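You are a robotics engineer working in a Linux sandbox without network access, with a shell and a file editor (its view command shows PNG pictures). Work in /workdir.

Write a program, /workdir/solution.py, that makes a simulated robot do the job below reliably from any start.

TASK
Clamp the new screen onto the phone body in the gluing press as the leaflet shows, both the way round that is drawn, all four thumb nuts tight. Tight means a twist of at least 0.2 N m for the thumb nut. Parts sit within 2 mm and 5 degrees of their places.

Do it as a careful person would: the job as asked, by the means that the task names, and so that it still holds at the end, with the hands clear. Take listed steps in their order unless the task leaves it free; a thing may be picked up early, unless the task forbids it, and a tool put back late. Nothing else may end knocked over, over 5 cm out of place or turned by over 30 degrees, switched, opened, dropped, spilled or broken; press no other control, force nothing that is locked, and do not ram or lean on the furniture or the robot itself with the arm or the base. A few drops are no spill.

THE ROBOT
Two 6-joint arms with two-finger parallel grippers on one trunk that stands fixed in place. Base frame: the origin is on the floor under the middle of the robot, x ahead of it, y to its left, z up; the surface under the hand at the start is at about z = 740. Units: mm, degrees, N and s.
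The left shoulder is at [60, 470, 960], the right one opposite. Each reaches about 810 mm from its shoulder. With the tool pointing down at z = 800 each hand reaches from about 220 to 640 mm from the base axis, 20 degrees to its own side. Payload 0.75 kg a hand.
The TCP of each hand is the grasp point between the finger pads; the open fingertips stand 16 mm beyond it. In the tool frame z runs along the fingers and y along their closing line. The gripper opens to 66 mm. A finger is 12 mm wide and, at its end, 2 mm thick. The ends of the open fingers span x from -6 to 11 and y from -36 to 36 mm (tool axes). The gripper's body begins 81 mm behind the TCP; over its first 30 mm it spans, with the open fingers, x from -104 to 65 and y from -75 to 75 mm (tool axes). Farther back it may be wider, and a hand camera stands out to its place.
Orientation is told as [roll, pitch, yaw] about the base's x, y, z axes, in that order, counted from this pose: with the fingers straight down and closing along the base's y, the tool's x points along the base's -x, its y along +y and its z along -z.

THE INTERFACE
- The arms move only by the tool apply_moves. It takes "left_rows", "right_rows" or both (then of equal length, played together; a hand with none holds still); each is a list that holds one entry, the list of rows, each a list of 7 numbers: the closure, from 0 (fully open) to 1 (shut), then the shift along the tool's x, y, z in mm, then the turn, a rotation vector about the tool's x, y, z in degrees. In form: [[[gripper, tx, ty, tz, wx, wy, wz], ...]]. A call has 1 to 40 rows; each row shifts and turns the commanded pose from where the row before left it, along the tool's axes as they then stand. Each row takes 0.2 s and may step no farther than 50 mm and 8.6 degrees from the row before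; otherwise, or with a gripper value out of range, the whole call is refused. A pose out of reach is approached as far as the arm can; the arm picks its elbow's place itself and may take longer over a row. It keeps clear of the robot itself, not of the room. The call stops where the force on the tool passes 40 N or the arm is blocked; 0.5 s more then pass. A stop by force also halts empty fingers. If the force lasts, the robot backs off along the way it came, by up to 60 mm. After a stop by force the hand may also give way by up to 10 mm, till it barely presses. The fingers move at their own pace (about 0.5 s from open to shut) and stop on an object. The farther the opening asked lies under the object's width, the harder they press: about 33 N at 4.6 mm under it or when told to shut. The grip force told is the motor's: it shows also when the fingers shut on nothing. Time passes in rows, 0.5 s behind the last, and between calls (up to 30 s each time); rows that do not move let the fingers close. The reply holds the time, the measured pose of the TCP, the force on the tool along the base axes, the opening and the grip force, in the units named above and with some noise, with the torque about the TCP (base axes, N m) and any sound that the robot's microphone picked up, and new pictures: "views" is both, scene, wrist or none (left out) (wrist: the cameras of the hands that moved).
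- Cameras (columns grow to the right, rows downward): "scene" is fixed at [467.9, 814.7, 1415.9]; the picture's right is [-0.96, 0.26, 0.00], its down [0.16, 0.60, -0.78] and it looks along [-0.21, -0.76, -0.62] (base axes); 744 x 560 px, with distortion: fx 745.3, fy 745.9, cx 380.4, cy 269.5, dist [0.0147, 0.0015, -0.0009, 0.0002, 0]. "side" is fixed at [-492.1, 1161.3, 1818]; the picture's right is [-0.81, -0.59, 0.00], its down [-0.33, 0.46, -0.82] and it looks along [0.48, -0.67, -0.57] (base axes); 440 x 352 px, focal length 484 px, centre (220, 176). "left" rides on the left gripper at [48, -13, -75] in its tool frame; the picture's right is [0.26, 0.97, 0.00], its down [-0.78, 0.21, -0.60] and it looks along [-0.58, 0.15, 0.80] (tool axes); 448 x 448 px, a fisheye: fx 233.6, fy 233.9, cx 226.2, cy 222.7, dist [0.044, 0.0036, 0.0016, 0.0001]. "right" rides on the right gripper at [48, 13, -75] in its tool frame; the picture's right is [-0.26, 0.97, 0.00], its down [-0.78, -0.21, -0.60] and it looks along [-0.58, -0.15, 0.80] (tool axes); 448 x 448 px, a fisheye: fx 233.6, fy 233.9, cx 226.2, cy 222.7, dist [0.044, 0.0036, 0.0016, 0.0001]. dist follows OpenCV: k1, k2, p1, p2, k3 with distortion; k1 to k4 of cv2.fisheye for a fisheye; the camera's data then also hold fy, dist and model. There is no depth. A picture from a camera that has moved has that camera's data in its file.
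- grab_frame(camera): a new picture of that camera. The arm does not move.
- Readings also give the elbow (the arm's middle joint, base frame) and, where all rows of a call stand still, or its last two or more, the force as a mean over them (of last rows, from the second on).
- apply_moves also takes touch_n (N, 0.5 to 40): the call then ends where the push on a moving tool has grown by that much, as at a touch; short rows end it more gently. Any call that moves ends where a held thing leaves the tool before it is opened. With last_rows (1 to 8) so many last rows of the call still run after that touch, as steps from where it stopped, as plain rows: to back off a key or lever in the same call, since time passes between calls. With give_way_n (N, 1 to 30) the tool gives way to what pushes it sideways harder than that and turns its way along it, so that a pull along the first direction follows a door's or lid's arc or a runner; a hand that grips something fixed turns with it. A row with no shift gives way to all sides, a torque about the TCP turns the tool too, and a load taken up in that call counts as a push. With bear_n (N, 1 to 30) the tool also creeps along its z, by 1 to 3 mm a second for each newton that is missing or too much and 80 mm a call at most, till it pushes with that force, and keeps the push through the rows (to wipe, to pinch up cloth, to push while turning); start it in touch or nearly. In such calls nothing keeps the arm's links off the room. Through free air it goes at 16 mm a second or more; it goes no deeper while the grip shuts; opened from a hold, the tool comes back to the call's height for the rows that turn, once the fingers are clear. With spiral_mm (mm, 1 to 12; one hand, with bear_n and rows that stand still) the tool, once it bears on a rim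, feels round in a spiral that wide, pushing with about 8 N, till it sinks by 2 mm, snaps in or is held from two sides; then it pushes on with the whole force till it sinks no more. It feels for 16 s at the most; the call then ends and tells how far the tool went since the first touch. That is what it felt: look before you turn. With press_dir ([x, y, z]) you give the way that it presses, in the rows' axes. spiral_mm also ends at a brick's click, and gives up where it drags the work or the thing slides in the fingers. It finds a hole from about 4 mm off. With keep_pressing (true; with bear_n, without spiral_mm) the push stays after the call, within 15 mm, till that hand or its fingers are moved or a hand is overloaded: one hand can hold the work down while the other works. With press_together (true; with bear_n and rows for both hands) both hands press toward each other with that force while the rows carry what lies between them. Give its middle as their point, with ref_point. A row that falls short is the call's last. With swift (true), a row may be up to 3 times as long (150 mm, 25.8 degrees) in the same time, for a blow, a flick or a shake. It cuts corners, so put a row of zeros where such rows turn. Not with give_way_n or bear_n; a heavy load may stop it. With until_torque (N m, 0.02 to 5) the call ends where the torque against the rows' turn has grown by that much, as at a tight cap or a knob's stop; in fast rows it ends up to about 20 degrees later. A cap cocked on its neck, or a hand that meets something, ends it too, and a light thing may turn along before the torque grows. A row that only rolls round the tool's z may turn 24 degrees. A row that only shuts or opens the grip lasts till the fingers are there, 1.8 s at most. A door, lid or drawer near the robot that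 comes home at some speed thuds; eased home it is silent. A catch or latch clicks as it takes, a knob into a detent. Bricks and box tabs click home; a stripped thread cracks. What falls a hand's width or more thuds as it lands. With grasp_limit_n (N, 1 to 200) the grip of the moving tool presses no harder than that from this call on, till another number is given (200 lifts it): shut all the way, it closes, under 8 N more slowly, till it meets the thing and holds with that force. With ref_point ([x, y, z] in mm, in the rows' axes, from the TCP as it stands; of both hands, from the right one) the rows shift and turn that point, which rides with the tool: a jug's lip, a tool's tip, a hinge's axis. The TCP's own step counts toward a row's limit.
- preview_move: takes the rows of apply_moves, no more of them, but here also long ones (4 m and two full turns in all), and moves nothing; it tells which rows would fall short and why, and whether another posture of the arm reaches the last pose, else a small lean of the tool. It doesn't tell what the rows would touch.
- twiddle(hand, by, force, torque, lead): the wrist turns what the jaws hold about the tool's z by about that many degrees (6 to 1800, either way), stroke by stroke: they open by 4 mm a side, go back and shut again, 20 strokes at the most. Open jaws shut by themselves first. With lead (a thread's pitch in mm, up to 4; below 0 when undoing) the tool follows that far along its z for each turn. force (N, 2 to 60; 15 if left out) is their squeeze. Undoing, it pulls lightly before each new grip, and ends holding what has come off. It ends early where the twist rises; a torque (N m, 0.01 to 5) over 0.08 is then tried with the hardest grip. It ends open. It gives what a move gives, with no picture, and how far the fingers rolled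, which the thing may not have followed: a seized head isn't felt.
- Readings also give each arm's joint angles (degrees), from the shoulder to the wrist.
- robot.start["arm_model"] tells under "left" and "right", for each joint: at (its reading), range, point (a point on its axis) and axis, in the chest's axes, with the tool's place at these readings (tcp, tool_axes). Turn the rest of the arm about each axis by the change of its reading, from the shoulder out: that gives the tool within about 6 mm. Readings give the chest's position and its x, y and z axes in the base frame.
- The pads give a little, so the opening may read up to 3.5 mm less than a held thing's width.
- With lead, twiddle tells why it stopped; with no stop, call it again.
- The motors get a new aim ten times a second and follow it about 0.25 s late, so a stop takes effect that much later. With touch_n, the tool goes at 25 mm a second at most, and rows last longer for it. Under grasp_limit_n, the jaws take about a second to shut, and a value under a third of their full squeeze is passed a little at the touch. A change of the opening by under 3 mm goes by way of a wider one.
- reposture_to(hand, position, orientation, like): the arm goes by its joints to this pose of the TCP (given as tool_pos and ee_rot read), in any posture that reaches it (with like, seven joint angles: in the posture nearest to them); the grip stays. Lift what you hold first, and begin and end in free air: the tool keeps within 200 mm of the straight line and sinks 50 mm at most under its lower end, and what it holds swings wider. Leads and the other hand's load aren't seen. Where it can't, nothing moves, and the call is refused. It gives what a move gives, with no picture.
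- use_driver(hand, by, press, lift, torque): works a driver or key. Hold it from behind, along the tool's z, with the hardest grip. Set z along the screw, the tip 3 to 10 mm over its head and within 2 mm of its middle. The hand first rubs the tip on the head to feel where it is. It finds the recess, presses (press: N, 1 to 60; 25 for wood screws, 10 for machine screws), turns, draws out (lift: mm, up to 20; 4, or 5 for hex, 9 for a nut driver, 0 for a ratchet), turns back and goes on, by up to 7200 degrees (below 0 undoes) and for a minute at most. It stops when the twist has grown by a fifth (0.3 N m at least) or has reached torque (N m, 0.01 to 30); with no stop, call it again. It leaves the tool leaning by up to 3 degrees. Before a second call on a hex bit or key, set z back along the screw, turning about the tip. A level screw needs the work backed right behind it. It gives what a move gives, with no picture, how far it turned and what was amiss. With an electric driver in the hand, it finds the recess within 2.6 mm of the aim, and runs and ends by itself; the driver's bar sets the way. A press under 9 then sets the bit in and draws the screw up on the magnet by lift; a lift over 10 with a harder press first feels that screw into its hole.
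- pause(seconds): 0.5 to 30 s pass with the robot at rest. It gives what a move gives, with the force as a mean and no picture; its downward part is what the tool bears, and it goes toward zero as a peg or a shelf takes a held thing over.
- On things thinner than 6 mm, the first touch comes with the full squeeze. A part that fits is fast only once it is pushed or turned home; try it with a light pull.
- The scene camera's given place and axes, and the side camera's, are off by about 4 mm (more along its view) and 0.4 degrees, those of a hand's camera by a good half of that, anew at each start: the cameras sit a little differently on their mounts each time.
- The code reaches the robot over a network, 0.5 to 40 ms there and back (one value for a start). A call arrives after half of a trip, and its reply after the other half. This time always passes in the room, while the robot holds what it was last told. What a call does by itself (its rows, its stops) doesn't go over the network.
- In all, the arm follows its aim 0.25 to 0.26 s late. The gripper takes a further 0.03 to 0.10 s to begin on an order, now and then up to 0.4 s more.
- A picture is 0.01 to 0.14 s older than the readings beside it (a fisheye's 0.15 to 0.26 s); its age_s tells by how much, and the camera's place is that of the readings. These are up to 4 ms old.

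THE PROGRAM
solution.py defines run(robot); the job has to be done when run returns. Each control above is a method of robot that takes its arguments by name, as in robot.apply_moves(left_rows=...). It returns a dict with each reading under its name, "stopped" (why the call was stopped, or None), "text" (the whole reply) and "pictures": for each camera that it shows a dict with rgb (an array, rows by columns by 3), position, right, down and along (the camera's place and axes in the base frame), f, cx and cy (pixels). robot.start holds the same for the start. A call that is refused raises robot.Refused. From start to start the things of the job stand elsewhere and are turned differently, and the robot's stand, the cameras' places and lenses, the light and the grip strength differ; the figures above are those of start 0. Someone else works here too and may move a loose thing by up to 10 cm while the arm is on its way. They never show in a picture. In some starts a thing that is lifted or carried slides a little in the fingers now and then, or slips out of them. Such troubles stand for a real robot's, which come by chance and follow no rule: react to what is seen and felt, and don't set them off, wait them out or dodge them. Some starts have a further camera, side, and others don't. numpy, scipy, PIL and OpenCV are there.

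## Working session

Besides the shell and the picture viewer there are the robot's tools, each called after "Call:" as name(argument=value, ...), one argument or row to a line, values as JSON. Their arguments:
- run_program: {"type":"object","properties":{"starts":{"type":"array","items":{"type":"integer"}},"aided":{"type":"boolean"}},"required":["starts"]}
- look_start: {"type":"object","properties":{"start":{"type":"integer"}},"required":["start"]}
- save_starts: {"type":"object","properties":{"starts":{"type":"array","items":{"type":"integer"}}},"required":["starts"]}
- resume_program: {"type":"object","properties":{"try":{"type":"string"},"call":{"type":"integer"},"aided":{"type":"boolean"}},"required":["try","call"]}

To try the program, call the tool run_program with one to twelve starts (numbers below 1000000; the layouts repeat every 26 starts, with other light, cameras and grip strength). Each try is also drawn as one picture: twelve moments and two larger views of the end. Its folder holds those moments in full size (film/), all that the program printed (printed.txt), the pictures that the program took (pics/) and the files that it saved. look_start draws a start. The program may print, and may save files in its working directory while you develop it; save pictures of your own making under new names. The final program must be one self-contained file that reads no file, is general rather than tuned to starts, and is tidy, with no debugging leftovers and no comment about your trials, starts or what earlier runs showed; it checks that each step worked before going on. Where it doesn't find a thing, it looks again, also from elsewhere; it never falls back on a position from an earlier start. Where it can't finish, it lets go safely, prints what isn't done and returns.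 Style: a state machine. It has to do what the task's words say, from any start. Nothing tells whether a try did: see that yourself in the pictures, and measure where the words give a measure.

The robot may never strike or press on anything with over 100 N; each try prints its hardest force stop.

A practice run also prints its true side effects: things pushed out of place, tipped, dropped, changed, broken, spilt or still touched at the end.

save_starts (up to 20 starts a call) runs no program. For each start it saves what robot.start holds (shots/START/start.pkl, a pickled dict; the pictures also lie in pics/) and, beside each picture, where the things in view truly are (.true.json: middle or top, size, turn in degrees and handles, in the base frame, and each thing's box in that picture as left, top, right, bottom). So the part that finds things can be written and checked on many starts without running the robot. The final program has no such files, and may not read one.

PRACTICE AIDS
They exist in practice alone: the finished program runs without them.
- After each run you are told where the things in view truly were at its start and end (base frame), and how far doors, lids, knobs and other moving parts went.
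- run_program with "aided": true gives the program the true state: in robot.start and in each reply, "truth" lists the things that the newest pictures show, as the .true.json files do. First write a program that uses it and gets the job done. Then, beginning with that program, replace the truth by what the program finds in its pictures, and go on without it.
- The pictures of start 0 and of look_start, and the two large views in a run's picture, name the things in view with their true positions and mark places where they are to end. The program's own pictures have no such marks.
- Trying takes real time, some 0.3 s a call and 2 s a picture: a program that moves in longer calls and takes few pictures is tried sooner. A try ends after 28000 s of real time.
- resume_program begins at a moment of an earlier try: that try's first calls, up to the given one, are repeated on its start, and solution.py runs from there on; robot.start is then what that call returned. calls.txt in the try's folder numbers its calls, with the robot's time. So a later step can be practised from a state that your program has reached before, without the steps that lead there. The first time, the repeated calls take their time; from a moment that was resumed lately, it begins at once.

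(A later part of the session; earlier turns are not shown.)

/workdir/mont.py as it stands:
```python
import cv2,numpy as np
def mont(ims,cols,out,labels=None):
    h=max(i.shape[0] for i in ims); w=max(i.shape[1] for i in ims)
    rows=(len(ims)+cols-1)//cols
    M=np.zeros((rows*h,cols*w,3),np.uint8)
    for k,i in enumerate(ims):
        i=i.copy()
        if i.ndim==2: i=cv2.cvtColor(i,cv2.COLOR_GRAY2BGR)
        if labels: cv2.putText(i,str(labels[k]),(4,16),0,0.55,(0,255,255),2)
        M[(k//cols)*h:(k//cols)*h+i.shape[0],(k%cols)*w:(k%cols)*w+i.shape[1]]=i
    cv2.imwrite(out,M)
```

```bash
cd /workdir; cat src/g_arm.py src/h_plan.py
```

```text
# ---------------------------------------------------------------- moving an arm

def way(side, start, goal, n):
    """Poses on the straight way, easing in and out; the wrist rolls within its range."""
    roll = joints(side, start)[5], joints(side, goal)[5]
    for k in range(1, n + 1):
        s = k / n
        s = 0.3 * s + 0.7 * s * s * (3 - 2 * s)
        T = pose(turn_onto(start[:3, 2], unit(start[:3, 2] * (1 - s) + goal[:3, 2] * s)) @ start[:3, :3],
                 start[:3, 3] * (1 - s) + goal[:3, 3] * s)
        T = within_reach(side, T, REACH + 5)
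        yield T @ pose(rz(roll[0] * (1 - s) + roll[1] * s - joints(side, T)[5]))


class Arm:
    """One arm.  Its joints sag and stick, so each command is led by what the joint has been seen to lag."""
    SAG = np.array([0.0, -1.1, -0.3, 0.0, -0.1, 0.0]) * DEG
    STICK = np.array([0.16, 0.75, 0.35, 0.08, 0.08, 0.08]) * DEG
    CAUTION = np.array([0.5, 0.0, 4.0, 0.3, 0.3, 0.05]) / DEG

    def __init__(self, robot, side, world):
        self.robot, self.side, self.world = robot, side, world
        self.sag, self.stick = self.SAG, self.STICK.copy()
        self.closure = 0.0
        self.take(robot.start)
        self.command, self.in_step = self.read, False

    @property
    def tool(self):
        return self.world.true(self.side, self.read)

    @property
    def twist(self):
        """The torque (N m) against a clockwise roll of the tool."""
        return -np.dot(self.reply[self.side + "_moment"], self.read[:3, 2])

    def take(self, reply):
        self.reply = reply
        self.read = read_pose(self.side, reply)
        self.opening = reply[self.side + "_opening"]
        self.world.travel(self.side, self.read)

    def get_in_step(self):
        """In free air, make the commanded pose known again."""
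        if not self.in_step:
            rpy = Rotation.from_matrix(self.command[:3, :3] @ DOWN).as_euler("xyz", degrees=True)
            with contextlib.suppress(self.robot.Refused):
                self.take(self.robot.reposture_to(hand=self.side, position=self.command[:3, 3].tolist(),
                                                  orientation=rpy.tolist(), like=self.reply[self.side + "_joint angles"]))
                self.in_step = True

    def send(self, poses, look=False, **options):
        """Command these poses in turn; tells whether a torque, or the grip slipping under it, ended the move."""
        rows, last, scale = [], self.command, 3 if options.get("swift") else 1
        for T in poses:
            step = motion_of(inv(last) @ T)
            n = int(max(np.linalg.norm(step[:3]) / 48, np.linalg.norm(step[3:]) / (8.4 * DEG)) / scale) + 1
            for k in range(1, n + 1):
                here = last @ motion(step * k / n)
                move = motion_of(inv(rows[-1][0] if rows else last) @ here)
                rows.append((here, [self.closure, *move[:3].tolist(), *(move[3:] / DEG).tolist()]))
            last = T
        for first in range(0, len(rows), 40):
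            batch = rows[first:first + 40]
            views = "wrist" if look and first + 40 >= len(rows) else "none"
            try:
                self.take(self.robot.apply_moves(**{self.side + "_rows": [[row for _, row in batch]]}, views=views, **options))
            except self.robot.Refused as refusal:
                raise Trouble(f"a move of the {self.side} arm was refused: {refusal}") from None
            self.command, stopped = batch[-1][0], self.reply["stopped"]
            if stopped or "out of reach" in self.reply["text"]:
                self.command, self.in_step = self.resting(), False
                note("   stopped", stopped or [l for l in self.reply["text"].split("\n") if "out of reach" in l])  # DEV
                if stopped and "until_torque" in options and ("torque grew" in stopped or "left the tool" in stopped):
                    return True
                raise Trouble(f"the {self.side} arm was stopped: {stopped or 'out of reach'}")
        return False

    def resting(self):
        """The command under which the arm stays where it is."""
        return forward(self.side, joints(self.side, self.read) + self.sag)[0]

    def lag(self):
        return joints(self.side, self.command) - joints(self.side, self.read)

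    def trace(self, poses, look=False, free=True, **options):
        """Pass through these poses, one a row; free tells that they end out of touch."""
        side = self.side
        first, lead = joints(side, self.read), self.lag()
        anchor, heading, commands = first.copy(), np.zeros(6), []
        for T in poses:
            q = self.world.reading(side, T)
            moved = np.abs(q - anchor) > 0.15 * DEG
            heading[moved], anchor[moved] = np.sign(q - anchor)[moved], q[moved]
            lead = np.where(heading == 0, np.clip(lead, self.sag - self.stick, self.sag + self.stick),
                            self.sag + heading * self.stick)
            commands.append(forward(side, q + lead)[0])
        ended = self.send(commands + commands[-1:] * look, look, **options)
        if free and self.in_step:
            off = self.lag() - self.sag
            slid = (np.abs(q - first) > 1.2 * DEG) & (heading == np.sign(q - first))
            error = off - np.where(slid, heading * self.stick, np.clip(off, -self.stick, self.stick))
            error = np.clip(error, -DEG, DEG)
            self.sag = np.clip(self.sag + 0.4 * error, self.SAG - 2 * DEG, self.SAG + 2 * DEG)
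            self.stick[1] = np.clip(self.stick[1] + 0.25 * error[1] * heading[1] * slid[1], 0.5 * DEG, 1.1 * DEG)
        return ended

    def move(self, *goals, speed=220.0, look=False, free=True):
        """Go by these poses at no more than speed (mm/s)."""
        start, poses = self.tool, []
        for goal in goals:
            swing = np.linalg.norm(turn_vector(start[:3, :3].T @ goal[:3, :3]))
            swing = max(swing, np.abs(joints(self.side, goal) - joints(self.side, start))[5])
            n = int(1.35 * max(np.linalg.norm(goal[:3, 3] - start[:3, 3]) / (0.2 * speed), swing / (8 * DEG))) + 1
            poses += way(self.side, start, goal, n)
            start = goal
        self.trace(poses, look, free)

    def rise(self, height, **options):
        self.move(within_reach(self.side, shifted(self.tool, height * UP), REACH + 3), speed=80, **options)

    def miss(self, goal, point):
        """The shift of a point of the tool and the turn (mm, degrees; the room's axes) that are left to the goal."""
        tool = self.tool
        return np.r_[carry(goal, point) - carry(tool, point), turn_vector(goal[:3, :3] @ tool[:3, :3].T) / DEG]

    def leverage(self, point):
        """How each joint shifts a point of the tool and turns the tool, in the units of miss."""
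        R, J = self.tool[:3, :3], forward(self.side, joints(self.side, self.read))[1]
        return np.vstack([R @ (J[:3] + np.cross(J[3:].T, point).T), R @ J[3:] / DEG])

    def step_joints(self, step):
        """Turn the joints by these small angles; those with none keep their command."""
        q, old = joints(self.side, self.read), joints(self.side, self.command)
        sliding = q + step + self.sag + np.sign(step) * (self.stick - 0.05 * DEG)
        new = np.where(step > 0, np.maximum(old + 0.7 * step, sliding), np.minimum(old + 0.7 * step, sliding))
        new = np.where(step == 0, old, new)
        self.send([forward(self.side, (old + new) / 2)[0], forward(self.side, new)[0]])

    def aim(self, goal, point, across, lean=2.0, yaw=1.0, tries=4):
        """Correct till the shoulder alone, lowering the tool, would bring the point within these bounds of the goal."""
        bounds = np.array([across, across, 0.1, lean, lean, yaw])
        for attempt in range(tries + 1):
            J, miss = self.leverage(point), self.miss(goal, point)
            left = (miss - J[:, 1] * miss[2] / J[2, 1]) / bounds
            worst = max(np.hypot(*left[:2]), np.hypot(*left[3:5]), abs(left[5]))
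            note("   aim", attempt, left * bounds, "height %.1f" % -miss[2])  # DEV
            if worst <= 1 or attempt == tries:
                return worst <= 1
            J = J / bounds[:, None]
            step = np.linalg.lstsq(np.vstack([J, np.diag(self.CAUTION)]), np.r_[miss / bounds, np.zeros(6)], rcond=None)[0]
            step[np.linalg.norm(J[[0, 1, 3, 4, 5]], axis=0) * np.abs(step) < 0.25] = 0
            step[1] = 0
            self.step_joints(step * (0.7 if attempt else 0.9))

    def lower(self, goal, point, slack=0.7, push=7.0):
        """Lower the point to the goal's height by the shoulder; tells whether it got there before being held up.

        It is held up when the command has gone on by push (mm) without it.
        """
        pushed, left = 0.0, -self.miss(goal, point)[2]
        for _ in range(12):
            note("   lower: left %.1f pushed %.1f" % (left, pushed), self.miss(goal, point)[:2])  # DEV
            if left <= slack or pushed >= push:
                break
            step = np.clip(0.85 * left, 2.0 + pushed / 2, 4.0)
            self.step_joints(np.array([0, -step / self.leverage(point)[2, 1], 0, 0, 0, 0]))
            sank = left + self.miss(goal, point)[2]
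            left, pushed = left - sank, 0.0 if sank > 0.6 * step else pushed + step - sank
        return left <= slack

    def feel(self, goal, point, slack):
        """While bearing down, circle the point ever wider round the goal till it sinks; tells whether it did."""
        J, start = self.leverage(point)[[0, 1, 5], 3:], self.miss(goal, point)
        centre = np.r_[joints(self.side, self.command)[:3], (joints(self.side, self.read) + self.sag)[3:]]
        command = lambda *off: forward(self.side, centre + np.r_[0, 0, 0, np.linalg.solve(J, start[[0, 1, 5]] + off)])[0]
        for rows in np.arange(40).reshape(4, 10):
            self.send([command((1.5 + k / 8) * np.cos(k), (1.5 + k / 8) * np.sin(k), 1.3 * np.sin(0.57 * k)) for k in rows])
            height = self.miss(goal, point)[2]
            note("   feel", self.miss(goal, point))  # DEV
            if height > min(start[2] + 2.0, -slack):
                break
        self.send([command(0, 0, 0)])
        return self.miss(goal, point)[2] > min(start[2] + 1.5, -slack)

    def relax(self):
        """Stop pushing, so that the hand stays where it is when it lets go."""
        self.send([self.resting()])

    def jaws(self, opening, squeeze=200.0):
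        """Open or shut to this width, pressing no harder than squeeze (N)."""
        self.closure = float(np.clip(1 - opening / WIDE, 0, 1))
        self.send([self.command], grasp_limit_n=squeeze)

    def view(self):
        """The hand camera's picture of the present moment."""
        if self.side not in self.reply["pictures"]:
            self.take({**self.reply, "pictures": self.robot.grab_frame(camera=self.side)["pictures"]})
        return View(self.side, self.reply)


# ---------------------------------------------------------------- choosing grasps and ways

NEVER = 1000.0
NOTCH = 7.5 * DEG
LEANS = np.array([0, 7, -7, 14, -14, 21, -21, 27, -27, 33, -33, 39, -39, 45, -45]) * DEG


def slab(xs, ys, zs, gap=9):
    axes = [np.linspace(lo, hi, int((hi - lo) / gap) + 2) for lo, hi in (xs, ys)]
    return np.array(list(itertools.product(*axes, zs)))


def wireframe(pieces, gap):
    """Points along all the edges of convex pieces."""
    return np.vstack([Shape([piece], gap, 0).edges.point for piece in pieces] + list(pieces))


FINGER = np.vstack([wireframe(FINGER_PIECES[:1], 5), wireframe(FINGER_PIECES[1:], 12)])
PALM = np.vstack([slab((-22, 22), (-75, 75), (-78,)), slab((-104, 0), (-28, 28), (-81,)), slab((0, 68), (-32, 32), (-72,)),
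                  slab((-125, 70), (-30, 30), (-125,), 30), slab((-30, 30), (-78, 78), (-120,), 25),
                  ring(55, -160, 12), ring(55, -200, 12)])


def hand_points(opening):
    return np.vstack([(FINGER + (0, opening / 2, 0)) * (1, s, 1) for s in (1, -1)] + [PALM])


def gape(width):
    """How far the fingers open round a thing of this width."""
    return min(width + 13, WIDE)


def clearance(heights, poses, points):
    """For each pose, the least height of these points over the map."""
    p = points @ poses[:, :3, :3].transpose(0, 2, 1) + poses[:, None, :3, 3]
    spots = cells(p)
    return (p[..., 2] - heights[spots[..., 1], spots[..., 0]]).min(1)


@functools.lru_cache(None)
def grasps(kind):
    """The tool's pose in the thing's frame for each grip and lean, and the widths."""
    low, high = kind.band
    poses = []
    for (x, y, yaw, *_), lean in itertools.product(kind.grips, LEANS):
        depth = ((high - low) / 2 - (1 if kind is WASHER else 5) * abs(np.sin(lean))) / np.cos(lean)
        R = rz(yaw * DEG) @ ry(lean) @ DOWN
        poses.append(pose(R, (x, y, (low + high) / 2) - R @ (TIP - (1.5 * (kind is NUT), 0, depth))))
    return np.array(poses), np.repeat([grip[3] for grip in kind.grips], len(LEANS))


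class Planner:
    """Judges tool poses against the arms' reach, a map of heights, and the poses where an arm came to grief."""

    def __init__(self, world, heights, mishaps):
        self.world, self.mishaps = world, mishaps
        self.tight, self.roomy = grown(heights, 1), grown(heights, 4)

    def cost(self, side, poses, widths, floor):
        """What speaks against each of these tool poses: lean, wrist roll, stretch and lack of room."""
        cost = np.full(len(poses), np.inf)
        q = joints(side, poses) - self.world.error[side][:6]
        far = stretch(side, poses)
        able = (far < REACH) & (np.abs(q[:, 3]) < 100 * DEG) & (np.abs(q[:, 5]) < 165 * DEG) & (np.abs(q[:, 4] - 70 * DEG) < 48 * DEG)
        for width in np.unique(widths[able]):
            k = np.flatnonzero(able & (widths == width))
            points = hand_points(gape(width))
            tight, roomy = (clearance(np.where(h > floor + 1, h, 0), poses[k], points) for h in (self.tight, self.roomy))
            cost[k] = np.where(tight < 1, np.inf, (lean_of(poses[k]) / (20 * DEG)) ** 2 + (q[k, 5] / (200 * DEG)) ** 2
                               + np.clip((far[k] - REACH + 12) / 12, 0, 1) ** 2 + 1.5 * np.clip(1 - roomy / 10, 0, 1))
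        for T in self.mishaps[side]:
            cost += 2 * ((np.hypot(*(poses[:, :2, 3] - T[:2, 3]).T) < 25) & (np.abs(poses[:, :3, :3] - T[:3, :3]).max((1, 2)) < 0.35))
        return cost + np.clip((q[:, 2] - 128 * DEG) / (5 * DEG), 0, None)

    def floor(self, kind, T):
        """The height of what a thing at T rests on."""
        low, (column, row) = carry(T, kind.corners)[:, 2].min(), cells(T[:3, 3])
        return self.tight[row, column] if low < self.tight[row, column] < low + 8 else low

    def reaches(self, kind, T):
        """The cost of the tool's pose in each grasp of a thing at T, for each arm."""
        poses, widths = grasps(kind)
        return np.array([self.cost(side, T @ poses, widths, self.floor(kind, T)) for side in HANDS])

    def takes(self, kind, T):
        """The cost of each grasp for picking up a thing at T."""
        return self.reaches(kind, T) + np.repeat([grip[4] for grip in kind.grips], len(LEANS))

    def puts(self, kind, T):
        """The cost of each grasp for setting a thing down at T, turned as suits best."""
        if kind.period:
            return np.min([self.reaches(kind, T @ A) for A in kind.alike()], axis=0)
        costs = self.reaches(kind, T).reshape(2, -1, len(LEANS))
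        cramped = 8 / np.maximum(np.isfinite(costs).sum(1), 1) * (kind is NUT)
        return np.tile(costs.min(1) + cramped, len(kind.grips))

    def best_hold(self, side, kind, T, hold, width):
        """The tool pose that sets a held thing down at T, and its cost."""
        poses = np.array([T @ A @ inv(hold) for A in kind.alike()])
        cost = self.cost(side, poses, np.full(len(poses), width), self.floor(kind, T))
        return poses[cost.argmin()], cost.min()

    def stroke(self, side, T, hold):
        """The longest run of tool poses that turns a nut at T clockwise, each a notch on from the last."""
        poses = np.array([T @ pose(rz(-a)) @ inv(hold) for a in np.arange(0, 2 * np.pi - 0.01, NOTCH)])
        able = np.isfinite(self.cost(side, poses, np.full(len(poses), NUT_WIDTH), TABLE + 47))
        able, poses = (np.roll(v, -joints(side, poses)[:, 5].argmin(), 0) for v in (able, poses))
        runs = [list(run) for ok, run in itertools.groupby(range(len(poses)), able.__getitem__) if ok]
        return poses[max(runs, key=len, default=[])]

    def best_stroke(self, T, at_work):
        """The arm and hold that turn a nut at T farthest for their lean, and that stroke; the arm at work is preferred."""
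        holds = [inv(grasp) for grasp in grasps(NUT)[0][:len(LEANS)]]
        return max(((side, hold, self.stroke(side, T, hold)) for side in HANDS for hold in holds),
                   key=lambda way: (len(way[2]) - 1) * (1.2 if way[0] == at_work else 1) / (1 + (lean_of(way[1]) / (25 * DEG)) ** 2))

    def route(self, side, start, goal, points):
        """Poses that lead up, across and down to the goal with these points of the tool in the clear."""
        for z in np.arange(min(start[2, 3], goal[2, 3]), 1000, 6):
            a, b = (within_reach(side, shifted(T, max(0, z - T[2, 3]) * UP), REACH + 3) for T in (start, goal))
            if clearance(self.roomy, np.array([a, *way(side, a, b, 24)]), points).min() > 12:
                break
        return [T for T, end in ((a, start), (b, goal)) if T[2, 3] > end[2, 3] + 1] + [goal]
```

```bash
cd /workdir; cat src/d_world.py; cat dev.py; cat st.py seg.py show2.py
```

```text
# ---------------------------------------------------------------- where things are

class World:
    """A Kalman filter over each arm's errors, the press's pose, and the pose of the one thing in question.

    An arm's error is an offset in each joint, and a small wander of the tool that fades as the arm moves.
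    """
    OFFSETS = np.array([0.7, 0.7, 0.7, 2.2, 2.2, 2.2]) * DEG
    WANDER = spread(0.8, 0.8, 0.8, 0.35, 0.35, 0.35)
    SLOT = {"left": slice(0, 12), "right": slice(12, 24), "press": slice(24, 30), "thing": slice(30, 36)}

    def __init__(self):
        self.mount = {side: nominal_mount(side) for side in HANDS}
        self.error = {side: np.zeros(12) for side in HANDS}
        self.last = {side: None for side in HANDS}
        self.pose = {"press": np.eye(4), "thing": np.eye(4)}
        self.cov = np.zeros((36, 36))
        for side in HANDS:
            k = self.SLOT[side].start
            self.cov[k:k + 6, k:k + 6] = np.diag(self.OFFSETS ** 2)
            self.cov[k + 6:k + 12, k + 6:k + 12] = self.WANDER

    def true(self, side, read):
        """Where the tool is when the motors read this pose."""
        return forward(side, joints(side, read) + self.error[side][:6])[0] @ motion(self.error[side][6:])

    def reading(self, side, T):
        """The joint angles that the motors read when the tool is at T."""
        return joints(side, T @ inv(motion(self.error[side][6:]))) - self.error[side][:6]

    def camera(self, view):
        return self.true(view.side, view.read) @ self.mount[view.side]

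    def calibrate(self, view):
        """Find how the camera sits on its mount from the fingers' outline."""
        fit = view.fit(finger_outline(view.opening), inv(nominal_mount(view.side)), spread(2, 2, 2.5, 0.15, 0.15, 0.15),
                       reaches=(12, 8, 5, 3, 2, 2))
        if fit.share > 0.6:
            self.mount[view.side] = inv(fit.X)
        return fit.share > 0.6

    def travel(self, side, read):
        """Let the tool's wander fade over the way that the arm has gone."""
        if self.last[side] is not None:
            step = motion_of(inv(self.last[side]) @ read)
            keep = np.exp(-np.linalg.norm(step[:3]) / 500 - np.linalg.norm(step[3:]) / 1.5 - 0.01)
            k = slice(self.SLOT[side].start + 6, self.SLOT[side].stop)
            self.error[side][6:] *= keep
            self.cov[k] *= keep
            self.cov[:, k] *= keep
            self.cov[k, k] += (1 - keep ** 2) * self.WANDER
        self.last[side] = read

    def suppose(self, slot, T, cov):
        k = self.SLOT[slot]
        self.pose[slot] = T
        self.cov[k] = self.cov[:, k] = 0
        self.cov[k, k] = cov

    def respin(self, slot, angle):
        """Turn the frame of a round thing about its own axis."""
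        k, A = self.SLOT[slot], adjoint(pose(rz(-angle)))
        self.pose[slot] = self.pose[slot] @ pose(rz(angle))
        self.cov[k] = A @ self.cov[k]
        self.cov[:, k] = self.cov[:, k] @ A.T

    def doubt(self, slot, cov):
        self.cov[self.SLOT[slot], self.SLOT[slot]] += cov

    def expect(self, view, slot):
        """A thing's pose in the camera's frame, its covariance, and its derivative by the state."""
        side = view.side
        tool = self.true(side, view.read)
        back = -adjoint(inv(self.pose[slot]) @ tool)
        H = np.zeros((6, 36))
        H[:, self.SLOT[side]] = np.hstack([back @ forward(side, joints(side, view.read))[1], back])
        H[:, self.SLOT[slot]] = np.eye(6)
        X = inv(tool @ self.mount[side]) @ self.pose[slot]
        return X, H @ self.cov @ H.T + spread(0.1, 0.1, 0.15, 0.04, 0.04, 0.04), H

    def absorb(self, view, slot, fit):
        X0, S, H = self.expect(view, slot)
        Si = np.linalg.inv(S)
        gain = self.cov @ H.T @ Si
        change = gain @ motion_of(inv(X0) @ fit.X)
        self.cov = self.cov - gain @ (S - np.linalg.inv(fit.info + Si)) @ gain.T
        self.cov = (self.cov + self.cov.T) / 2
        for side in HANDS:
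            self.error[side] = self.error[side] + change[self.SLOT[side]]
        for name in self.pose:
            self.pose[name] = self.pose[name] @ motion(change[self.SLOT[name]])


# ======== development hooks
import pickle, time, os
np.set_printoptions(precision=2, suppress=True, linewidth=200)
_DEV = {"n": 0, "clock": 0.0, "t0": time.process_time()}


def note(*a, detail=False, show=False):
    s = "%d %.0fs " % (_DEV["n"], _DEV["clock"]) + " ".join("%.2f" % x if isinstance(x, float) else str(x) for x in a)
    with open("notes.txt", "a") as f:
        f.write(s + "\n")
    if show:
        print(s)


def keep(tag, **data):
    with open("keep.pkl", "ab") as f:
        pickle.dump((tag, _DEV["n"], data), f)


def trace(view, tag, kind, fit, extra=None):
    if tag != "find":
        note("   " + tag, kind.name, "%.2f" % fit.share, fit.count, extra / [1, 1, 1, DEG, DEG, DEG])
    keep("trace", what=tag, kind=kind.name, side=view.side, share=fit.share, count=fit.count, extra=extra, X=fit.X,
         marks=getattr(fit, "debug", (np.zeros((0, 2)), []))[:2])


import io, zlib, base64


def _named():
    named = {"kind " + k.name: k for k in PARTS + (PRESS,)}
    named.update({"place %d %d" % (i, j): p for i, step in enumerate(_ALL_STEPS) for j, p in enumerate(step)})
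    named.update({"class " + c.__name__: c for c in (World, Bench, Arm, Thing, Plan)})
    return named


def snapshot(job, state):
    note("STATE", state.__name__)
    ids = {id(v): k for k, v in _named().items()}
    ids[id(job.arms["left"].robot)] = "robot"

    class P(pickle.Pickler):
        def persistent_id(self, o):
            if isinstance(o, dict) and "pictures" in o and "text" in o:
                return "reply"
            return ids.get(id(o))
    f = io.BytesIO()
    P(f).dump(vars(job))
    with open("snap.pkl", "ab") as g:
        pickle.dump((_DEV["n"], state.__name__, zlib.compress(f.getvalue())), g)


def thaw(job, blob):
    named = dict(_named(), robot=job.arms["left"].robot, reply=job.arms["left"].robot.start)

    class U(pickle.Unpickler):
        def persistent_load(self, k):
            return named[k]
    vars(job).update(U(io.BytesIO(zlib.decompress(blob))).load())


def restore(job):
    pass


class Logged:
    def __init__(self, robot):
        self._r = robot
        self.start = robot.start
        self.Refused = robot.Refused
        self._log("start", {}, robot.start)

    def _log(self, name, kw, o):
        d = {k: v for k, v in o.items() if k != "pictures"}
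        d["pictures"] = {k: dict({a: b for a, b in p.items() if a != "rgb"}, png=cv2.imencode(".png", p["rgb"])[1]) for k, p in o["pictures"].items()}
        d["call"] = (name, kw)
        _DEV["clock"] = o.get("clock", _DEV["clock"])
        with open("log.pkl", "ab") as f:
            pickle.dump(d, f)

    def __getattr__(self, name):
        def call(**kw):
            o = getattr(self._r, name)(**kw)
            _DEV["n"] += 1
            self._log(name, kw, o)
            return o
        return call


_run = run


def run(robot):
    try:
        _run(Logged(robot))
    finally:
        print("cpu %.0f s" % (time.process_time() - _DEV["t0"]))
# stat.py RUNGLOB: one line per carry
import re,glob,sys
for f in sorted(glob.glob('/workdir/runs/%s/notes.txt'%sys.argv[1])):
    out=[];cur=None;t0=0
    for l in open(f):
        w=l.split();t=int(w[1][:-1])
        if w[2]=='plan': kind=re.match(r'[a-z ]+',' '.join(w[3:])).group().split()[-1][:3];side='L' if ' left ' in l else 'R';lean=re.search(r'lean (\d+)',l).group(1)
        if w[2]=='STATE':
            s=w[3]
            if s=='grasp': out.append('\n' *0+' | %d %s%s%s:'%(int(w[0]),kind,side,lean))
            elif s in('lay_down','seek','survey','recover','seek_press','screw','tighten','drag'): out.append(' '+s.upper()[:6]+('@%s'%w[0] if s not in('lay_down',) else ''))
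        elif w[2]=='feel': out.append('f')
        elif w[2]=='not' : out.append('X')
        elif w[2]=='seated': out.append('v')
        elif w[2]=='first': out.append('s')
        elif w[2]=='TROUBLE': out.append(' !'+' '.join(w[4:9]))
    print(f.split('/')[-2],'%ds'%t,''.join(out));print()
# seg.py run a b: compact notes
import sys,glob,re
for arg in sys.argv[1:]:
    run,a,b=arg.split(':')
    if '_' not in run: run=sorted(glob.glob('runs/*_start'+run))[-1][5:]
    print('==',arg)
    for l in open(f'runs/{run}/notes.txt'):
        n=int(l.split()[0])
        if int(a)<=n<=int(b):
            l=re.sub(r'^(\d+) \d+s +',r'\1 ',l.rstrip());l=re.sub(r'(\d\.\d)\d',r'\1',l) if not re.search('hold|follow|check|tighten|turned',l) else l
            print(re.sub(r' +',' ',l).replace('[ ','[').replace(' ]',']')[:150])
# show2.py run:n[z] ...: pictures of several runs, smaller
exec(open('fw.py').read())
ims=[];C={}
for a in sys.argv[1:]:
    run,n=a.split(':');z='z' in n;nom='n' in n;n=int(n.strip('zn'))
    if '_' not in run: run=sorted(glob.glob('runs/*_start'+run))[-1][5:]
    if run not in C: C[run]=log(run),stream(f'runs/{run}/keep.pkl')
    L,K=C[run];o=unpack(L[n])
    for side,p in o['pictures'].items():
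        if side not in HANDS: continue
        marks=[(*d['marks'],'%s %.2f %s'%(d['what'],d['share'],'%.2f'%d['extra'] if d['what']=='find' else '')) for t,k,d in K if k==n and t=='trace' and d['side']==side and not nom]
        im=overlay(p['rgb'],marks,2.5)[225:225+500,310:310+500].copy() if z else overlay(p['rgb'],marks,500/448)[:500,:500].copy()
        cv2.putText(im,a,(5,490),0,.7,(0,255,255),2);ims.append(im)
c=3 if len(ims)>4 or len(ims)==3 else 2 if len(ims)>1 else 1
while len(ims)%c: ims.append(ims[0]*0)
cv2.imwrite('v/s.png',np.vstack([np.hstack(ims[i:i+c]) for i in range(0,len(ims),c)]))
```

```bash
cd /workdir; cat src/b_view.py; cat fw.py
```

```text
# ---------------------------------------------------------------- pictures

def ring(radius, z, n=24, centre=(0, 0)):
    a = (np.arange(n) + 0.5) * 2 * np.pi / n
    return np.c_[centre[0] + radius * np.cos(a), centre[1] + radius * np.sin(a), np.full(n, float(z))]


# One finger as convex pieces in the tool's frame, y counted from its gripping face.
FINGER_PIECES = (
    np.array([(-2, 0, 16.3), (7, 0, 16.8), (7.5, 2.4, 16.8), (-2, 2.2, 16.3), (9.2, 4.7, 12), (15.7, 18.1, -20),
              (17, 22, -36), (17, 5, -36), (-27, 6.6, -55), (-27, 26, -55)]),
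    np.array([(x, y, z) for x, z, _ in ring(10, 0, 10, (17.5, -45)) for y in (4.5, 28)]),
    np.array([(x, y, z) for x, z in ((-24, -54), (20, -50), (20, -74), (-24, -74)) for y in (5.5, 27)]),
)


def fingers(opening):
    return [(piece + (0, opening / 2, 0)) * (1, s, 1) for piece in FINGER_PIECES for s in (1, -1)]


def grown(image, by):
    """An image with its high values spread by so many pixels, or its low ones if by is negative."""
    disc = cv2.getStructuringElement(cv2.MORPH_ELLIPSE, (2 * abs(by) + 1,) * 2)
    return (cv2.dilate if by > 0 else cv2.erode)(image, disc)


def lattice(reach, gap, heights=(0,)):
    steps = np.arange(-(reach // gap), reach // gap + 1) * gap
    return np.array(list(itertools.product(steps, steps, heights)))


@functools.lru_cache(4)
def fisheye_rays(shape, fx, fy, cx, cy, d):
    """The direction that each pixel looks in."""
    x, y = np.meshgrid((np.arange(shape[1]) - cx) / fx, (np.arange(shape[0]) - cy) / fy)
    t = r = np.hypot(x, y) + 1e-9
    for _ in range(6):
        s = t * t
        t = r / (1 + s * (d[0] + s * (d[1] + s * (d[2] + s * d[3]))))
    return np.dstack([x / r * np.sin(t), y / r * np.sin(t), np.cos(t)])


def colours(rgb):
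    """Lightness, green against red and green against blue; shadows leave the last two alone."""
    r, g, b = cv2.split(rgb)
    return cv2.merge([(r + 2 * g + b - 24) / 10.2, 100 * np.log(g / r), 100 * np.log(g / b)])


@dataclass
class Edges:
    """Points on a thing's edges, the way to the outside there, and the step in colour that way."""
    point: np.ndarray
    along: np.ndarray
    outward: np.ndarray
    step: np.ndarray

    @staticmethod
    def of(point, along, outward, step):
        return Edges(*(np.broadcast_to(np.asarray(v, float), (len(point), 3)) for v in (point, along, outward, step)))

    @staticmethod
    def join(parts):
        return Edges(*(np.concatenate(column) for column in zip(*(vars(p).values() for p in parts))))

    def __getitem__(self, keep):
        return Edges(*(v[keep] for v in vars(self).values()))

    def moved(self, T, step=None):
        return Edges.of(carry(T, self.point), self.along @ T[:3, :3].T, self.outward @ T[:3, :3].T,
                        self.step if step is None else step)


@dataclass
class Fit:
    """A thing's pose in a camera's frame, how well it is known, and how well the edges agree."""
    X: np.ndarray
    info: np.ndarray
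    share: float
    count: int


class View:
    """One picture of a hand's fisheye camera."""

    def __init__(self, side, reply):
        self.side = side
        self.lens = reply["pictures"][side]
        self.read = read_pose(side, reply)
        self.opening = reply[side + "_opening"]
        self.either_way = False
        self.rgb = cv2.GaussianBlur(self.lens["rgb"].astype(np.float32), (0, 0), 0.6) + 6
        self.colour = colours(self.rgb)
        self.free = np.zeros(self.colour.shape[:2], np.uint8)
        cv2.circle(self.free, (int(self.lens["cx"]), int(self.lens["cy"])), 256, 1, -1)
        self.free[:2] = self.free[:, :2] = self.free[:, -2:] = self.free[405:] = 0
        self.slopes = [cv2.GaussianBlur(cv2.Sobel(self.colour, cv2.CV_32F, *d) / 8, (0, 0), 1.2) for d in ((1, 0), (0, 1))]

    def project(self, q):
        c, d = self.lens, self.lens["dist"]
        r = np.hypot(q[..., 0], q[..., 1]) + 1e-9
        t = np.arctan2(r, q[..., 2])
        s = t * t
        k = t * (1 + s * (d[0] + s * (d[1] + s * (d[2] + s * d[3])))) / r
        return np.stack([c["f"] * q[..., 0] * k + c["cx"], c["fy"] * q[..., 1] * k + c["cy"]], -1)

    def rays(self):
        c = self.lens
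        return fisheye_rays(self.free.shape, c["f"], c["fy"], c["cx"], c["cy"], tuple(c["dist"]))

    @staticmethod
    def sample(image, uv, mode=cv2.INTER_LINEAR):
        shape = uv.shape[:-1]
        grid = uv.reshape(-1, shape[-1], 2).astype(np.float32)
        return cv2.remap(image, grid, None, mode).reshape(shape + image.shape[2:])

    def outline(self, X, pieces):
        """The pixels that these convex pieces cover."""
        mask = np.zeros_like(self.free)
        for piece in pieces:
            q = carry(X, piece)
            q = np.vstack([q] + [(w * q[:, None] + (1 - w) * q).reshape(-1, 3) for w in (0.25, 0.5)][:2 * (len(q) < 30)])
            q = q[q[:, 2] > 0.25 * np.linalg.norm(q, axis=1)]
            if len(q) > 2:
                hull = cv2.convexHull(np.round(self.project(q) * 16).astype(np.int32))
                cv2.fillConvexPoly(mask, hull, 1, shift=4)
        return mask

    def without(self, X, pieces, margin=2):
        """This view with what the pieces cover left out."""
        view = copy.copy(self)
        view.free = self.free & (1 - grown(self.outline(X, pieces), margin))
        return view

    def normals(self, X, edges):
        """Where the edges' points fall in the picture, and the way to the outside there."""
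        q, R = carry(X, edges.point), X[:3, :3]
        uv = self.project(q)
        t = unit(self.project(q + 0.05 * edges.along @ R.T) - uv)
        n = np.c_[-t[:, 1], t[:, 0]]
        out = self.project(q + 0.05 * edges.outward @ R.T) - uv
        return uv, n * np.where((out * n).sum(1) < 0, -1, 1)[:, None]

    def power(self, slope, step):
        """How well a slope in colour agrees with the step that is looked for."""
        return np.linalg.norm(slope * step, axis=-1) if self.either_way else (slope * step).sum(-1)

    def find_edges(self, uv, n, edges, reach):
        """The likeliest step in colour within reach of each point, across its edge."""
        k = np.arange(-reach - 1.5, reach + 1.51, 0.5)
        t = np.c_[n[:, 1], -n[:, 0]]
        grid = (uv[:, None, None] + n[:, None, None] * k[:, None]
                + t[:, None, None] * np.array([-1.0, 0.0, 1.0])[:, None, None])
        rgb = self.sample(self.rgb, grid, cv2.INTER_CUBIC).mean(1)
        tint = 100 * rgb / np.maximum(rgb.mean(1, keepdims=True), 6)
        colour = np.dstack([rgb @ (1, 2, 1) / 10.2, tint @ (-1, 1, 0), tint @ (0, 1, -1)])
        free = self.sample(self.free, grid[:, 1], cv2.INTER_NEAREST) > 0
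        power = self.power((colour[:, 4:] - colour[:, :-4]) / 2, edges.step[:, None])
        before, here, after, k = power[:, :-2], power[:, 1:-1], power[:, 2:], k[3:-3]
        peak = (here >= after) & (here > before) & (here > 1) & free[:, 4:-2] & free[:, 2:-4]
        merit = peak * np.sqrt(np.abs(here)) * np.exp(-0.5 * (k / (0.8 * reach)) ** 2)
        best = np.arange(len(uv)), merit.argmax(1)
        curve = np.minimum(before[best] - 2 * here[best] + after[best], -1e-6)
        offset = k[best[1]] + 0.25 * (before[best] - after[best]) / curve
        return uv + n * offset[:, None], merit[best] > 0

    def search(self, model, starts, shifts):
        """Of these poses, each moved by these shifts in its own frame, the one whose edges show best."""
        best = -np.inf, starts[0]
        for X in starts:
            edges = model(inv(X)[:3, 3])
            edges = edges[::max(1, len(edges.point) // 80)]
            n = self.normals(X, edges)[1]
            uv = self.project(carry(X, edges.point + shifts[:, None]))
            power = self.power(self.sample(self.slopes[0], uv) * n[:, :1] + self.sample(self.slopes[1], uv) * n[:, 1:], edges.step)
            score = np.where(self.sample(self.free, uv, cv2.INTER_NEAREST), np.clip(power, -0.5, 2), 0.4).mean(1)
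            if score.max() > best[0]:
                best = score.max(), X @ pose(p=shifts[score.argmax()])
        return best[1]

    def fit(self, model, X0, cov, start=None, reaches=(6, 4, 3, 2, 2)):
        """Move a thing from start till its edges lie on the picture's, held back by the belief X0, cov."""
        X = X0 if start is None else start
        prior = np.linalg.inv(cov)
        for reach in reaches:
            edges = model(inv(X)[:3, 3])
            if len(edges.point):
                edges = edges[self.sample(self.free, self.project(carry(X, edges.point)), cv2.INTER_NEAREST) > 0]
            if len(edges.point) < 8:
                return Fit(X0, np.zeros((6, 6)), 0.0, 0)
            uv, n = self.normals(X, edges)
            target, found = self.find_edges(uv, n, edges, reach)
            for width in (0.5, 0.3, 0.25):
                q = carry(X, edges.point)
                uv = self.project(q)
                slope = np.stack([((self.project(q + 0.01 * X[:3, j]) - uv) * n).sum(1) * 100 for j in range(3)], 1)
                J = np.c_[slope, np.cross(edges.point, slope)]
                miss = ((target - uv) * n).sum(1)
                weight = found / (1 + (miss / (reach * width)) ** 2) ** 2
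                info = (J.T * weight) @ J
                X = X @ motion(np.linalg.solve(info + prior, J.T @ (weight * miss) - prior @ motion_of(inv(X0) @ X)))
        agree = found & (np.abs(miss) < 0.8)
        fit = Fit(X, info, agree.mean(), int(agree.sum()))
        self.debug = fit.debug = (uv, agree, miss, edges, n, target, found)  # DEV
        return fit
import glob,pickle,sys,time,os
for _f in sorted(glob.glob('/workdir/src/[a-z]_*.py')): exec(compile(open(_f).read(),_f,'exec'))
from mont import mont
np.set_printoptions(precision=2,suppress=True,linewidth=180)
def draw(v,sc=2,crop=None,gam=.7):
    im=(255*(v.lens['rgb'][:,:,::-1]/255.)**gam).astype(np.uint8)
    im=cv2.resize(im,None,fx=sc,fy=sc,interpolation=cv2.INTER_CUBIC)
    uv,ok=v.debug[:2]
    for u,a in zip(uv,ok): cv2.circle(im,tuple(((u+.5)*sc*16-8).astype(int)),14,(0,255,0) if a else (0,0,255),-1,cv2.LINE_AA,4)
    if crop:
        c=((uv.min(0)+uv.max(0))/2*sc).astype(int);r=int(crop*sc)
        im=cv2.copyMakeBorder(im,r,r,r,r,0)[c[1]:c[1]+2*r,c[0]:c[0]+2*r]
    return im
def rect(v,X,z,x0,x1,y0,y1,s,gam=.8):
    xs,ys=np.meshgrid(np.arange(x0,x1,1/s),np.arange(y1,y0,-1/s))
    uv=v.project(carry(X,np.stack([xs,ys,xs*0+z],-1)))
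    im=View.sample(np.ascontiguousarray(v.lens['rgb'][:,:,::-1]),uv,cv2.INTER_CUBIC)
    return (255*(im/255.)**gam).astype(np.uint8)
def note(*a,**k): pass
def keep(*a,**k): pass
def stream(p):
    out=[]
    with open(p,'rb') as f:
        while True:
            try: out.append(pickle.load(f))
            except (EOFError,pickle.UnpicklingError): return out
def unpack(o):
    for p in o['pictures'].values():
        if 'rgb' not in p: p['rgb']=cv2.imdecode(p['png'],1)
    return o
def log(run): return stream(glob.glob(f'/workdir/runs/{run}')[0]+'/log.pkl')
TRACE=[]
def trace(view,tag,kind,fit,extra=None): TRACE.append((tag,kind.name,fit.share,fit.count,extra,getattr(fit,'debug',(np.zeros((0,2)),[]))[:2]))
def overlay(rgb,marks,sc=1.4):
    im=cv2.resize((255*(rgb[:,:,::-1]/255.)**.7).astype(np.uint8),None,fx=sc,fy=sc,interpolation=cv2.INTER_CUBIC)
    for uv,ok,txt in marks:
        for u,a in zip(uv,ok): cv2.circle(im,tuple(((u+.5)*sc*16-8).astype(int)),10,(0,255,0) if a else (0,0,255),-1,cv2.LINE_AA,4)
        if len(uv): cv2.putText(im,txt,tuple(np.maximum(uv.min(0)*sc,(0,12)).astype(int)),0,.42,(255,0,255),1,cv2.LINE_AA)
    return im
NAME={'corner block':BLOCK,'silicone pad':PAD,'phone body':BODY,'new screen':SCREEN,'pressure plate':PLATE,'nylon washer':WASHER,'thumb nut':NUT,'press base':PRESS}
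def mapimg(B):
    H=B.heights();im=np.dstack([B.floor*90,np.clip((H-740)*2,0,255),B.paper*90]).astype(np.uint8)
    for t in B.loose: cv2.putText(im,t.kind.name.split()[-1][:2]+'%.1f'%t.merit,cells(t.pose[:3,3]).tolist(),0,.35,(255,255,255))
    return im[100:620,30:400]
import io,zlib,base64
_ALL_STEPS=STEPS
_src=open('/workdir/dev.py').read()
exec(_src[_src.index('def _named'):_src.index('def snapshot')]+_src[_src.index('def thaw'):_src.index('def restore')])
class _R: pass
def snaps(run): return stream(glob.glob(f'/workdir/runs/{run}')[0]+'/snap.pkl')
def job_at(run,n,state=None,L=None):
    L=L or log(run);S=[s for s in snaps(run) if s[0]<=n and state in (None,s[1])][-1]
    r=_R();r.start=unpack(L[0]);J=Job(r);thaw(J,S[2]);return J
```

```bash
cd /workdir; python st.py '018*' | cut -c1-1500
```

```text
018_start0 1661s  SURVEY@2 | 12 bloR7:fv | 46 bloL7:fffv | 73 bloL7:fv | 101 bloR0: LAY_DO | 120 bloL21:v | 145 padL0:v | 167 bodL0:v | 190 scrL0:v SEEK@219 | 221 scrL0:Xv SEEK@269 | 271 scrL0:v SEEK@303 | 305 scrL0:v SEEK@329 SURVEY@330 SURVEY@338 | 349 scrL0:v | 370 padL0:v | 394 plaL0:v | 419 wasR0: LAY_DO | 444 wasL0:v | 467 wasR0:v | 494 wasR14:v | 512 wasL21: LAY_DO | 533 wasL0:v | 560 nutR0:sv SCREW@586 | 624 nutR0: LAY_DO | 645 nutL0:sv SCREW@668 | 715 nutR0: !thumb nut is not in RECOVE@722 !right arm was stopped: stopped RECOVE@723 SEEK@727 | 729 nutR0: LAY_DO | 747 nutL0:sv SCREW@770 !thumb nut is out of RECOVE@814 SURVEY@816 SURVEY@825 SURVEY@834 !thumb nut is out of RECOVE@844 SURVEY@846

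018_start1 432s  SURVEY@2 | 12 bloR0:v | 35 bloR7:v | 58 bloR27:v SURVEY@79 SURVEY@88 SURVEY@97 SURVEY@106

018_start12 826s  SURVEY@2 | 12 bloR0:v | 37 bloR0:v | 61 bloR14:v | 83 bloR0: LAY_DO | 107 bloL14:v | 131 padL21:v | 151 bodL0: LAY_DO | 177 bodL21:v | 209 scrL21:v | 230 padL21: LAY_DO | 249 padL21: SEEK_P@271 LAY_DO | 283 padL21:v | 307 plaR14:fv | 332 wasR0:v | 354 wasR0: !right arm was stopped: stopped RECOVE@368 SEEK@372 SEEK@376 | 380 wasR0:v | 405 wasR21:v SURVEY@423 SURVEY@432 SURVEY@441 SURVEY@450

018_start16 1021s  SURVEY@2 | 12 bloR0:v | 35 bloR7:v | 60 bloR21:v | 88 bloR0: LAY_DO | 108 bloL0:v | 129 padL7:v | 152 bodL7: !left arm was stopped: stopped RECOVE@160 SEEK@164 | 167 bodR7:v | 192 scrL7:v | 217 padL7:v | 236 plaL7: SEEK_P@247 LAY_DO | 260 plaL7: SEEK_P@268 LAY_DO | 280 plaL7: SEEK_P@290 LAY_DO | 304 plaL7: SEEK_P@312 LAY_DO | 325 plaL7: SEEK_P@335 LAY_DO | 348 plaL7: SEEK_P@370 LAY_DO | 383 plaL7: SEEK_P@391 LAY_DO | 403 plaL7: SEEK_P@411 LAY_DO | 422 plaL7: SEEK_P@436 LAY_DO | 448 plaL7: SEEK_P@455 LAY_DO | 467 plaL7: SEEK_P@474 LAY_DO | 487 plaL7: SEEK_P@512 LAY_DO

018_start2 1516s  SURVEY@2 | 13 bloL14:fv | 38 bloL14:v | 59 bloR21:v | 81 bloR27: LAY_DO | 100 bloL0:fv | 129 padL0:v | 152 bodL0:v | 182 scrL0:v | 201 padL7:v | 223 plaL0:v | 242 wasR14:v | 264 wasL14:ffv | 296 wasL21:v | 327 wasR21: LAY_DO | 344 wasL14:v | 373 nutR14:sv SCREW@394 | 446 nutR0: LAY_DO | 463 nutL0:sv SCREW@484 | 535 nutR0: LAY_DO | 554 nutL0:sv SCREW@578 | 619 nutR27:sv SCREW@639 TIGHTE@735 TIGHTE@774 TIGHTE@791 TIGHTE@816 TIGHTE@832 TIGHTE@846 TIGHTE@869 TIGHTE@905

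018_start20 625s  SURVEY@2 | 12 bloR0:v | 35 bloR0:v | 56 bloR14:v | 77 bloL27:v | 96 padL27:ffffXv | 136 bodL0: LAY_DO !left arm was stopped: stopped RECOVE@144 SEEK@148 | 150 bodL27:v | 171 scrL27: !left arm was stopped: stopped RECOVE@179 SEEK@183 | 185 scrL33:v | 203 padL27:v SEEK@223 SURVEY@226 SURVEY@234 SURVEY@243 SURVEY@252

018_start24 757s  SURVEY@2 | 13 bloL0:v | 36 bloL7:v | 62 bloR14:fv | 87 bloR0: LAY_DO | 112 bloL0:v | 136 padL0: SEEK_P@146 SEEK_P@148v | 164 bodL0:v | 186 scrL0:v | 206 padL7:v | 227 plaL0:v | 255 wasR7:v | 286 wasL14:fv | 312 wasR14:v SEEK@339 | 343 wasR14: LAY_DO | 361 wasL0:fv SURVEY@386 SURVEY@394 SURVEY@403 SURVEY@412

018_start3 1644s  SURVEY@2 | 12 bloR0:fv | 37 bloR14:v | 57 bloR0: LAY_DO | 84 bloL0:v SEEK@102 | 104 bloR7: !corner block is not where RECOVE@105 | 108 bloR27: !corner block is not where RECOVE@109 | 112 bloR0: LAY_DO | 131 bloL0:v | 156 padL7:v | 177 bodL7:fv | 203 scrL7:v | 227 padL7:v | 259 plaL7:v | 282 wasR0: LAY_DO | 299 wasL0:v | 328 wasR0: LAY_DO | 347 wasL0:v | 374 wasR0:v | 393 wasR7: SEEK_P@408 SEEK_P@410v | 426 nutR0:sv SCREW@462 | 503 nutR7: SEEK_P@510sXsXsX LAY_DO | 547 nutL0:sv SCREW@569 | 609 nutR7:sv SCREW@629 | 684 nutR21: LAY_DO | 700 nutL0:sv SCREW@724 TIGHTE@763 TIGHTE@792 TIGHTE@810 TIGHTE@829 TIGHTE@854 TIGHTE@874 TIGHTE@896 TIGHTE@907

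018_start4 700s  SURVEY@2 | 12 bloR7:fv | 35 bloR0: LAY_DO | 54 bloL0:fv | 77 bloR14: LAY_DO | 100 bloL0:fv | 129 bloR27:v | 154 padL14: SEEK_P@162v | 180 bodL14:v | 201 scrL14:v | 220 padL14: SEEK_P@230v SEEK@244 SURVEY@247 SURVEY@255 SURVEY@264 SEEK@274 SURVEY@277

018_start5 1632s  SURVEY@2 | 13 bloL14:v | 32 bloR21:v | 54 bloR0: LAY_DO | 73 bloL0:ffv | 99 bloR27:v | 124 padL14:v | 147 bodL14:v | 172 scrL14:v | 195 padL14:v | 215 plaL14:v | 240 wasR7:v | 261 wasR21:v | 282 wasR0: LAY_DO | 311 wasL0:v | 335 wasL27: LAY_DO | 354 wasL7:v SEEK@384 | 386 nutR7:sv SCREW@406 | 522 nutR21:sv SCREW@544 | 675 nutR0: LAY_DO | 696 nutL0:sv SCREW@724 | 764 nutR0: LAY_DO | 789 nutL0:sv SCREW@814 TIGHTE@857 TIGHTE@896 TIGHTE@920 TIGHTE@938 TIGHTE@965 TIGHTE@977 TIGHTE@1000 TIGHTE@1019

018_start7 1425s  SURVEY@2 | 13 bloL0:v | 36 bloR0: LAY_DO | 67 bloL0:v | 96 bloR21: LAY_DO | 114 bloL0:v | 143 bloR39: LAY_DO | 160 bloL14:v | 182 padL0:fv | 209 bodL0:v | 232 scrL0:v | 251 padL7:v | 272 plaL0:v | 301 wasL14:v | 322 wasR21: LAY_DO | 340 wasL0:v | 365 wasR21: LAY_DO | 384 wasL7:v | 414 wasL27: LAY_DO | 440 wasL21:fffv | 466 nutL14:sv SCREW@485 | 540 nutR21:sv SCREW@561 | 673 nutR0: LAY_DO | 691 nutL0:sv SCREW@722 SURVEY@779 SURVEY@787 SURVEY@796 SURVEY@805

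018_start9 550s  SURVEY@2 | 13 bloL0:v | 36 bloL7:v | 60 bloL14:v | 91 bloL27:fv | 115 padL0: SEEK_P@124v | 140 bodL0:v | 164 scrL0:v | 186 padL7: !left arm was stopped: stopped RECOVE@195 SEEK@199 SURVEY@202 SURVEY@210 SURVEY@219 SURVEY@228
```

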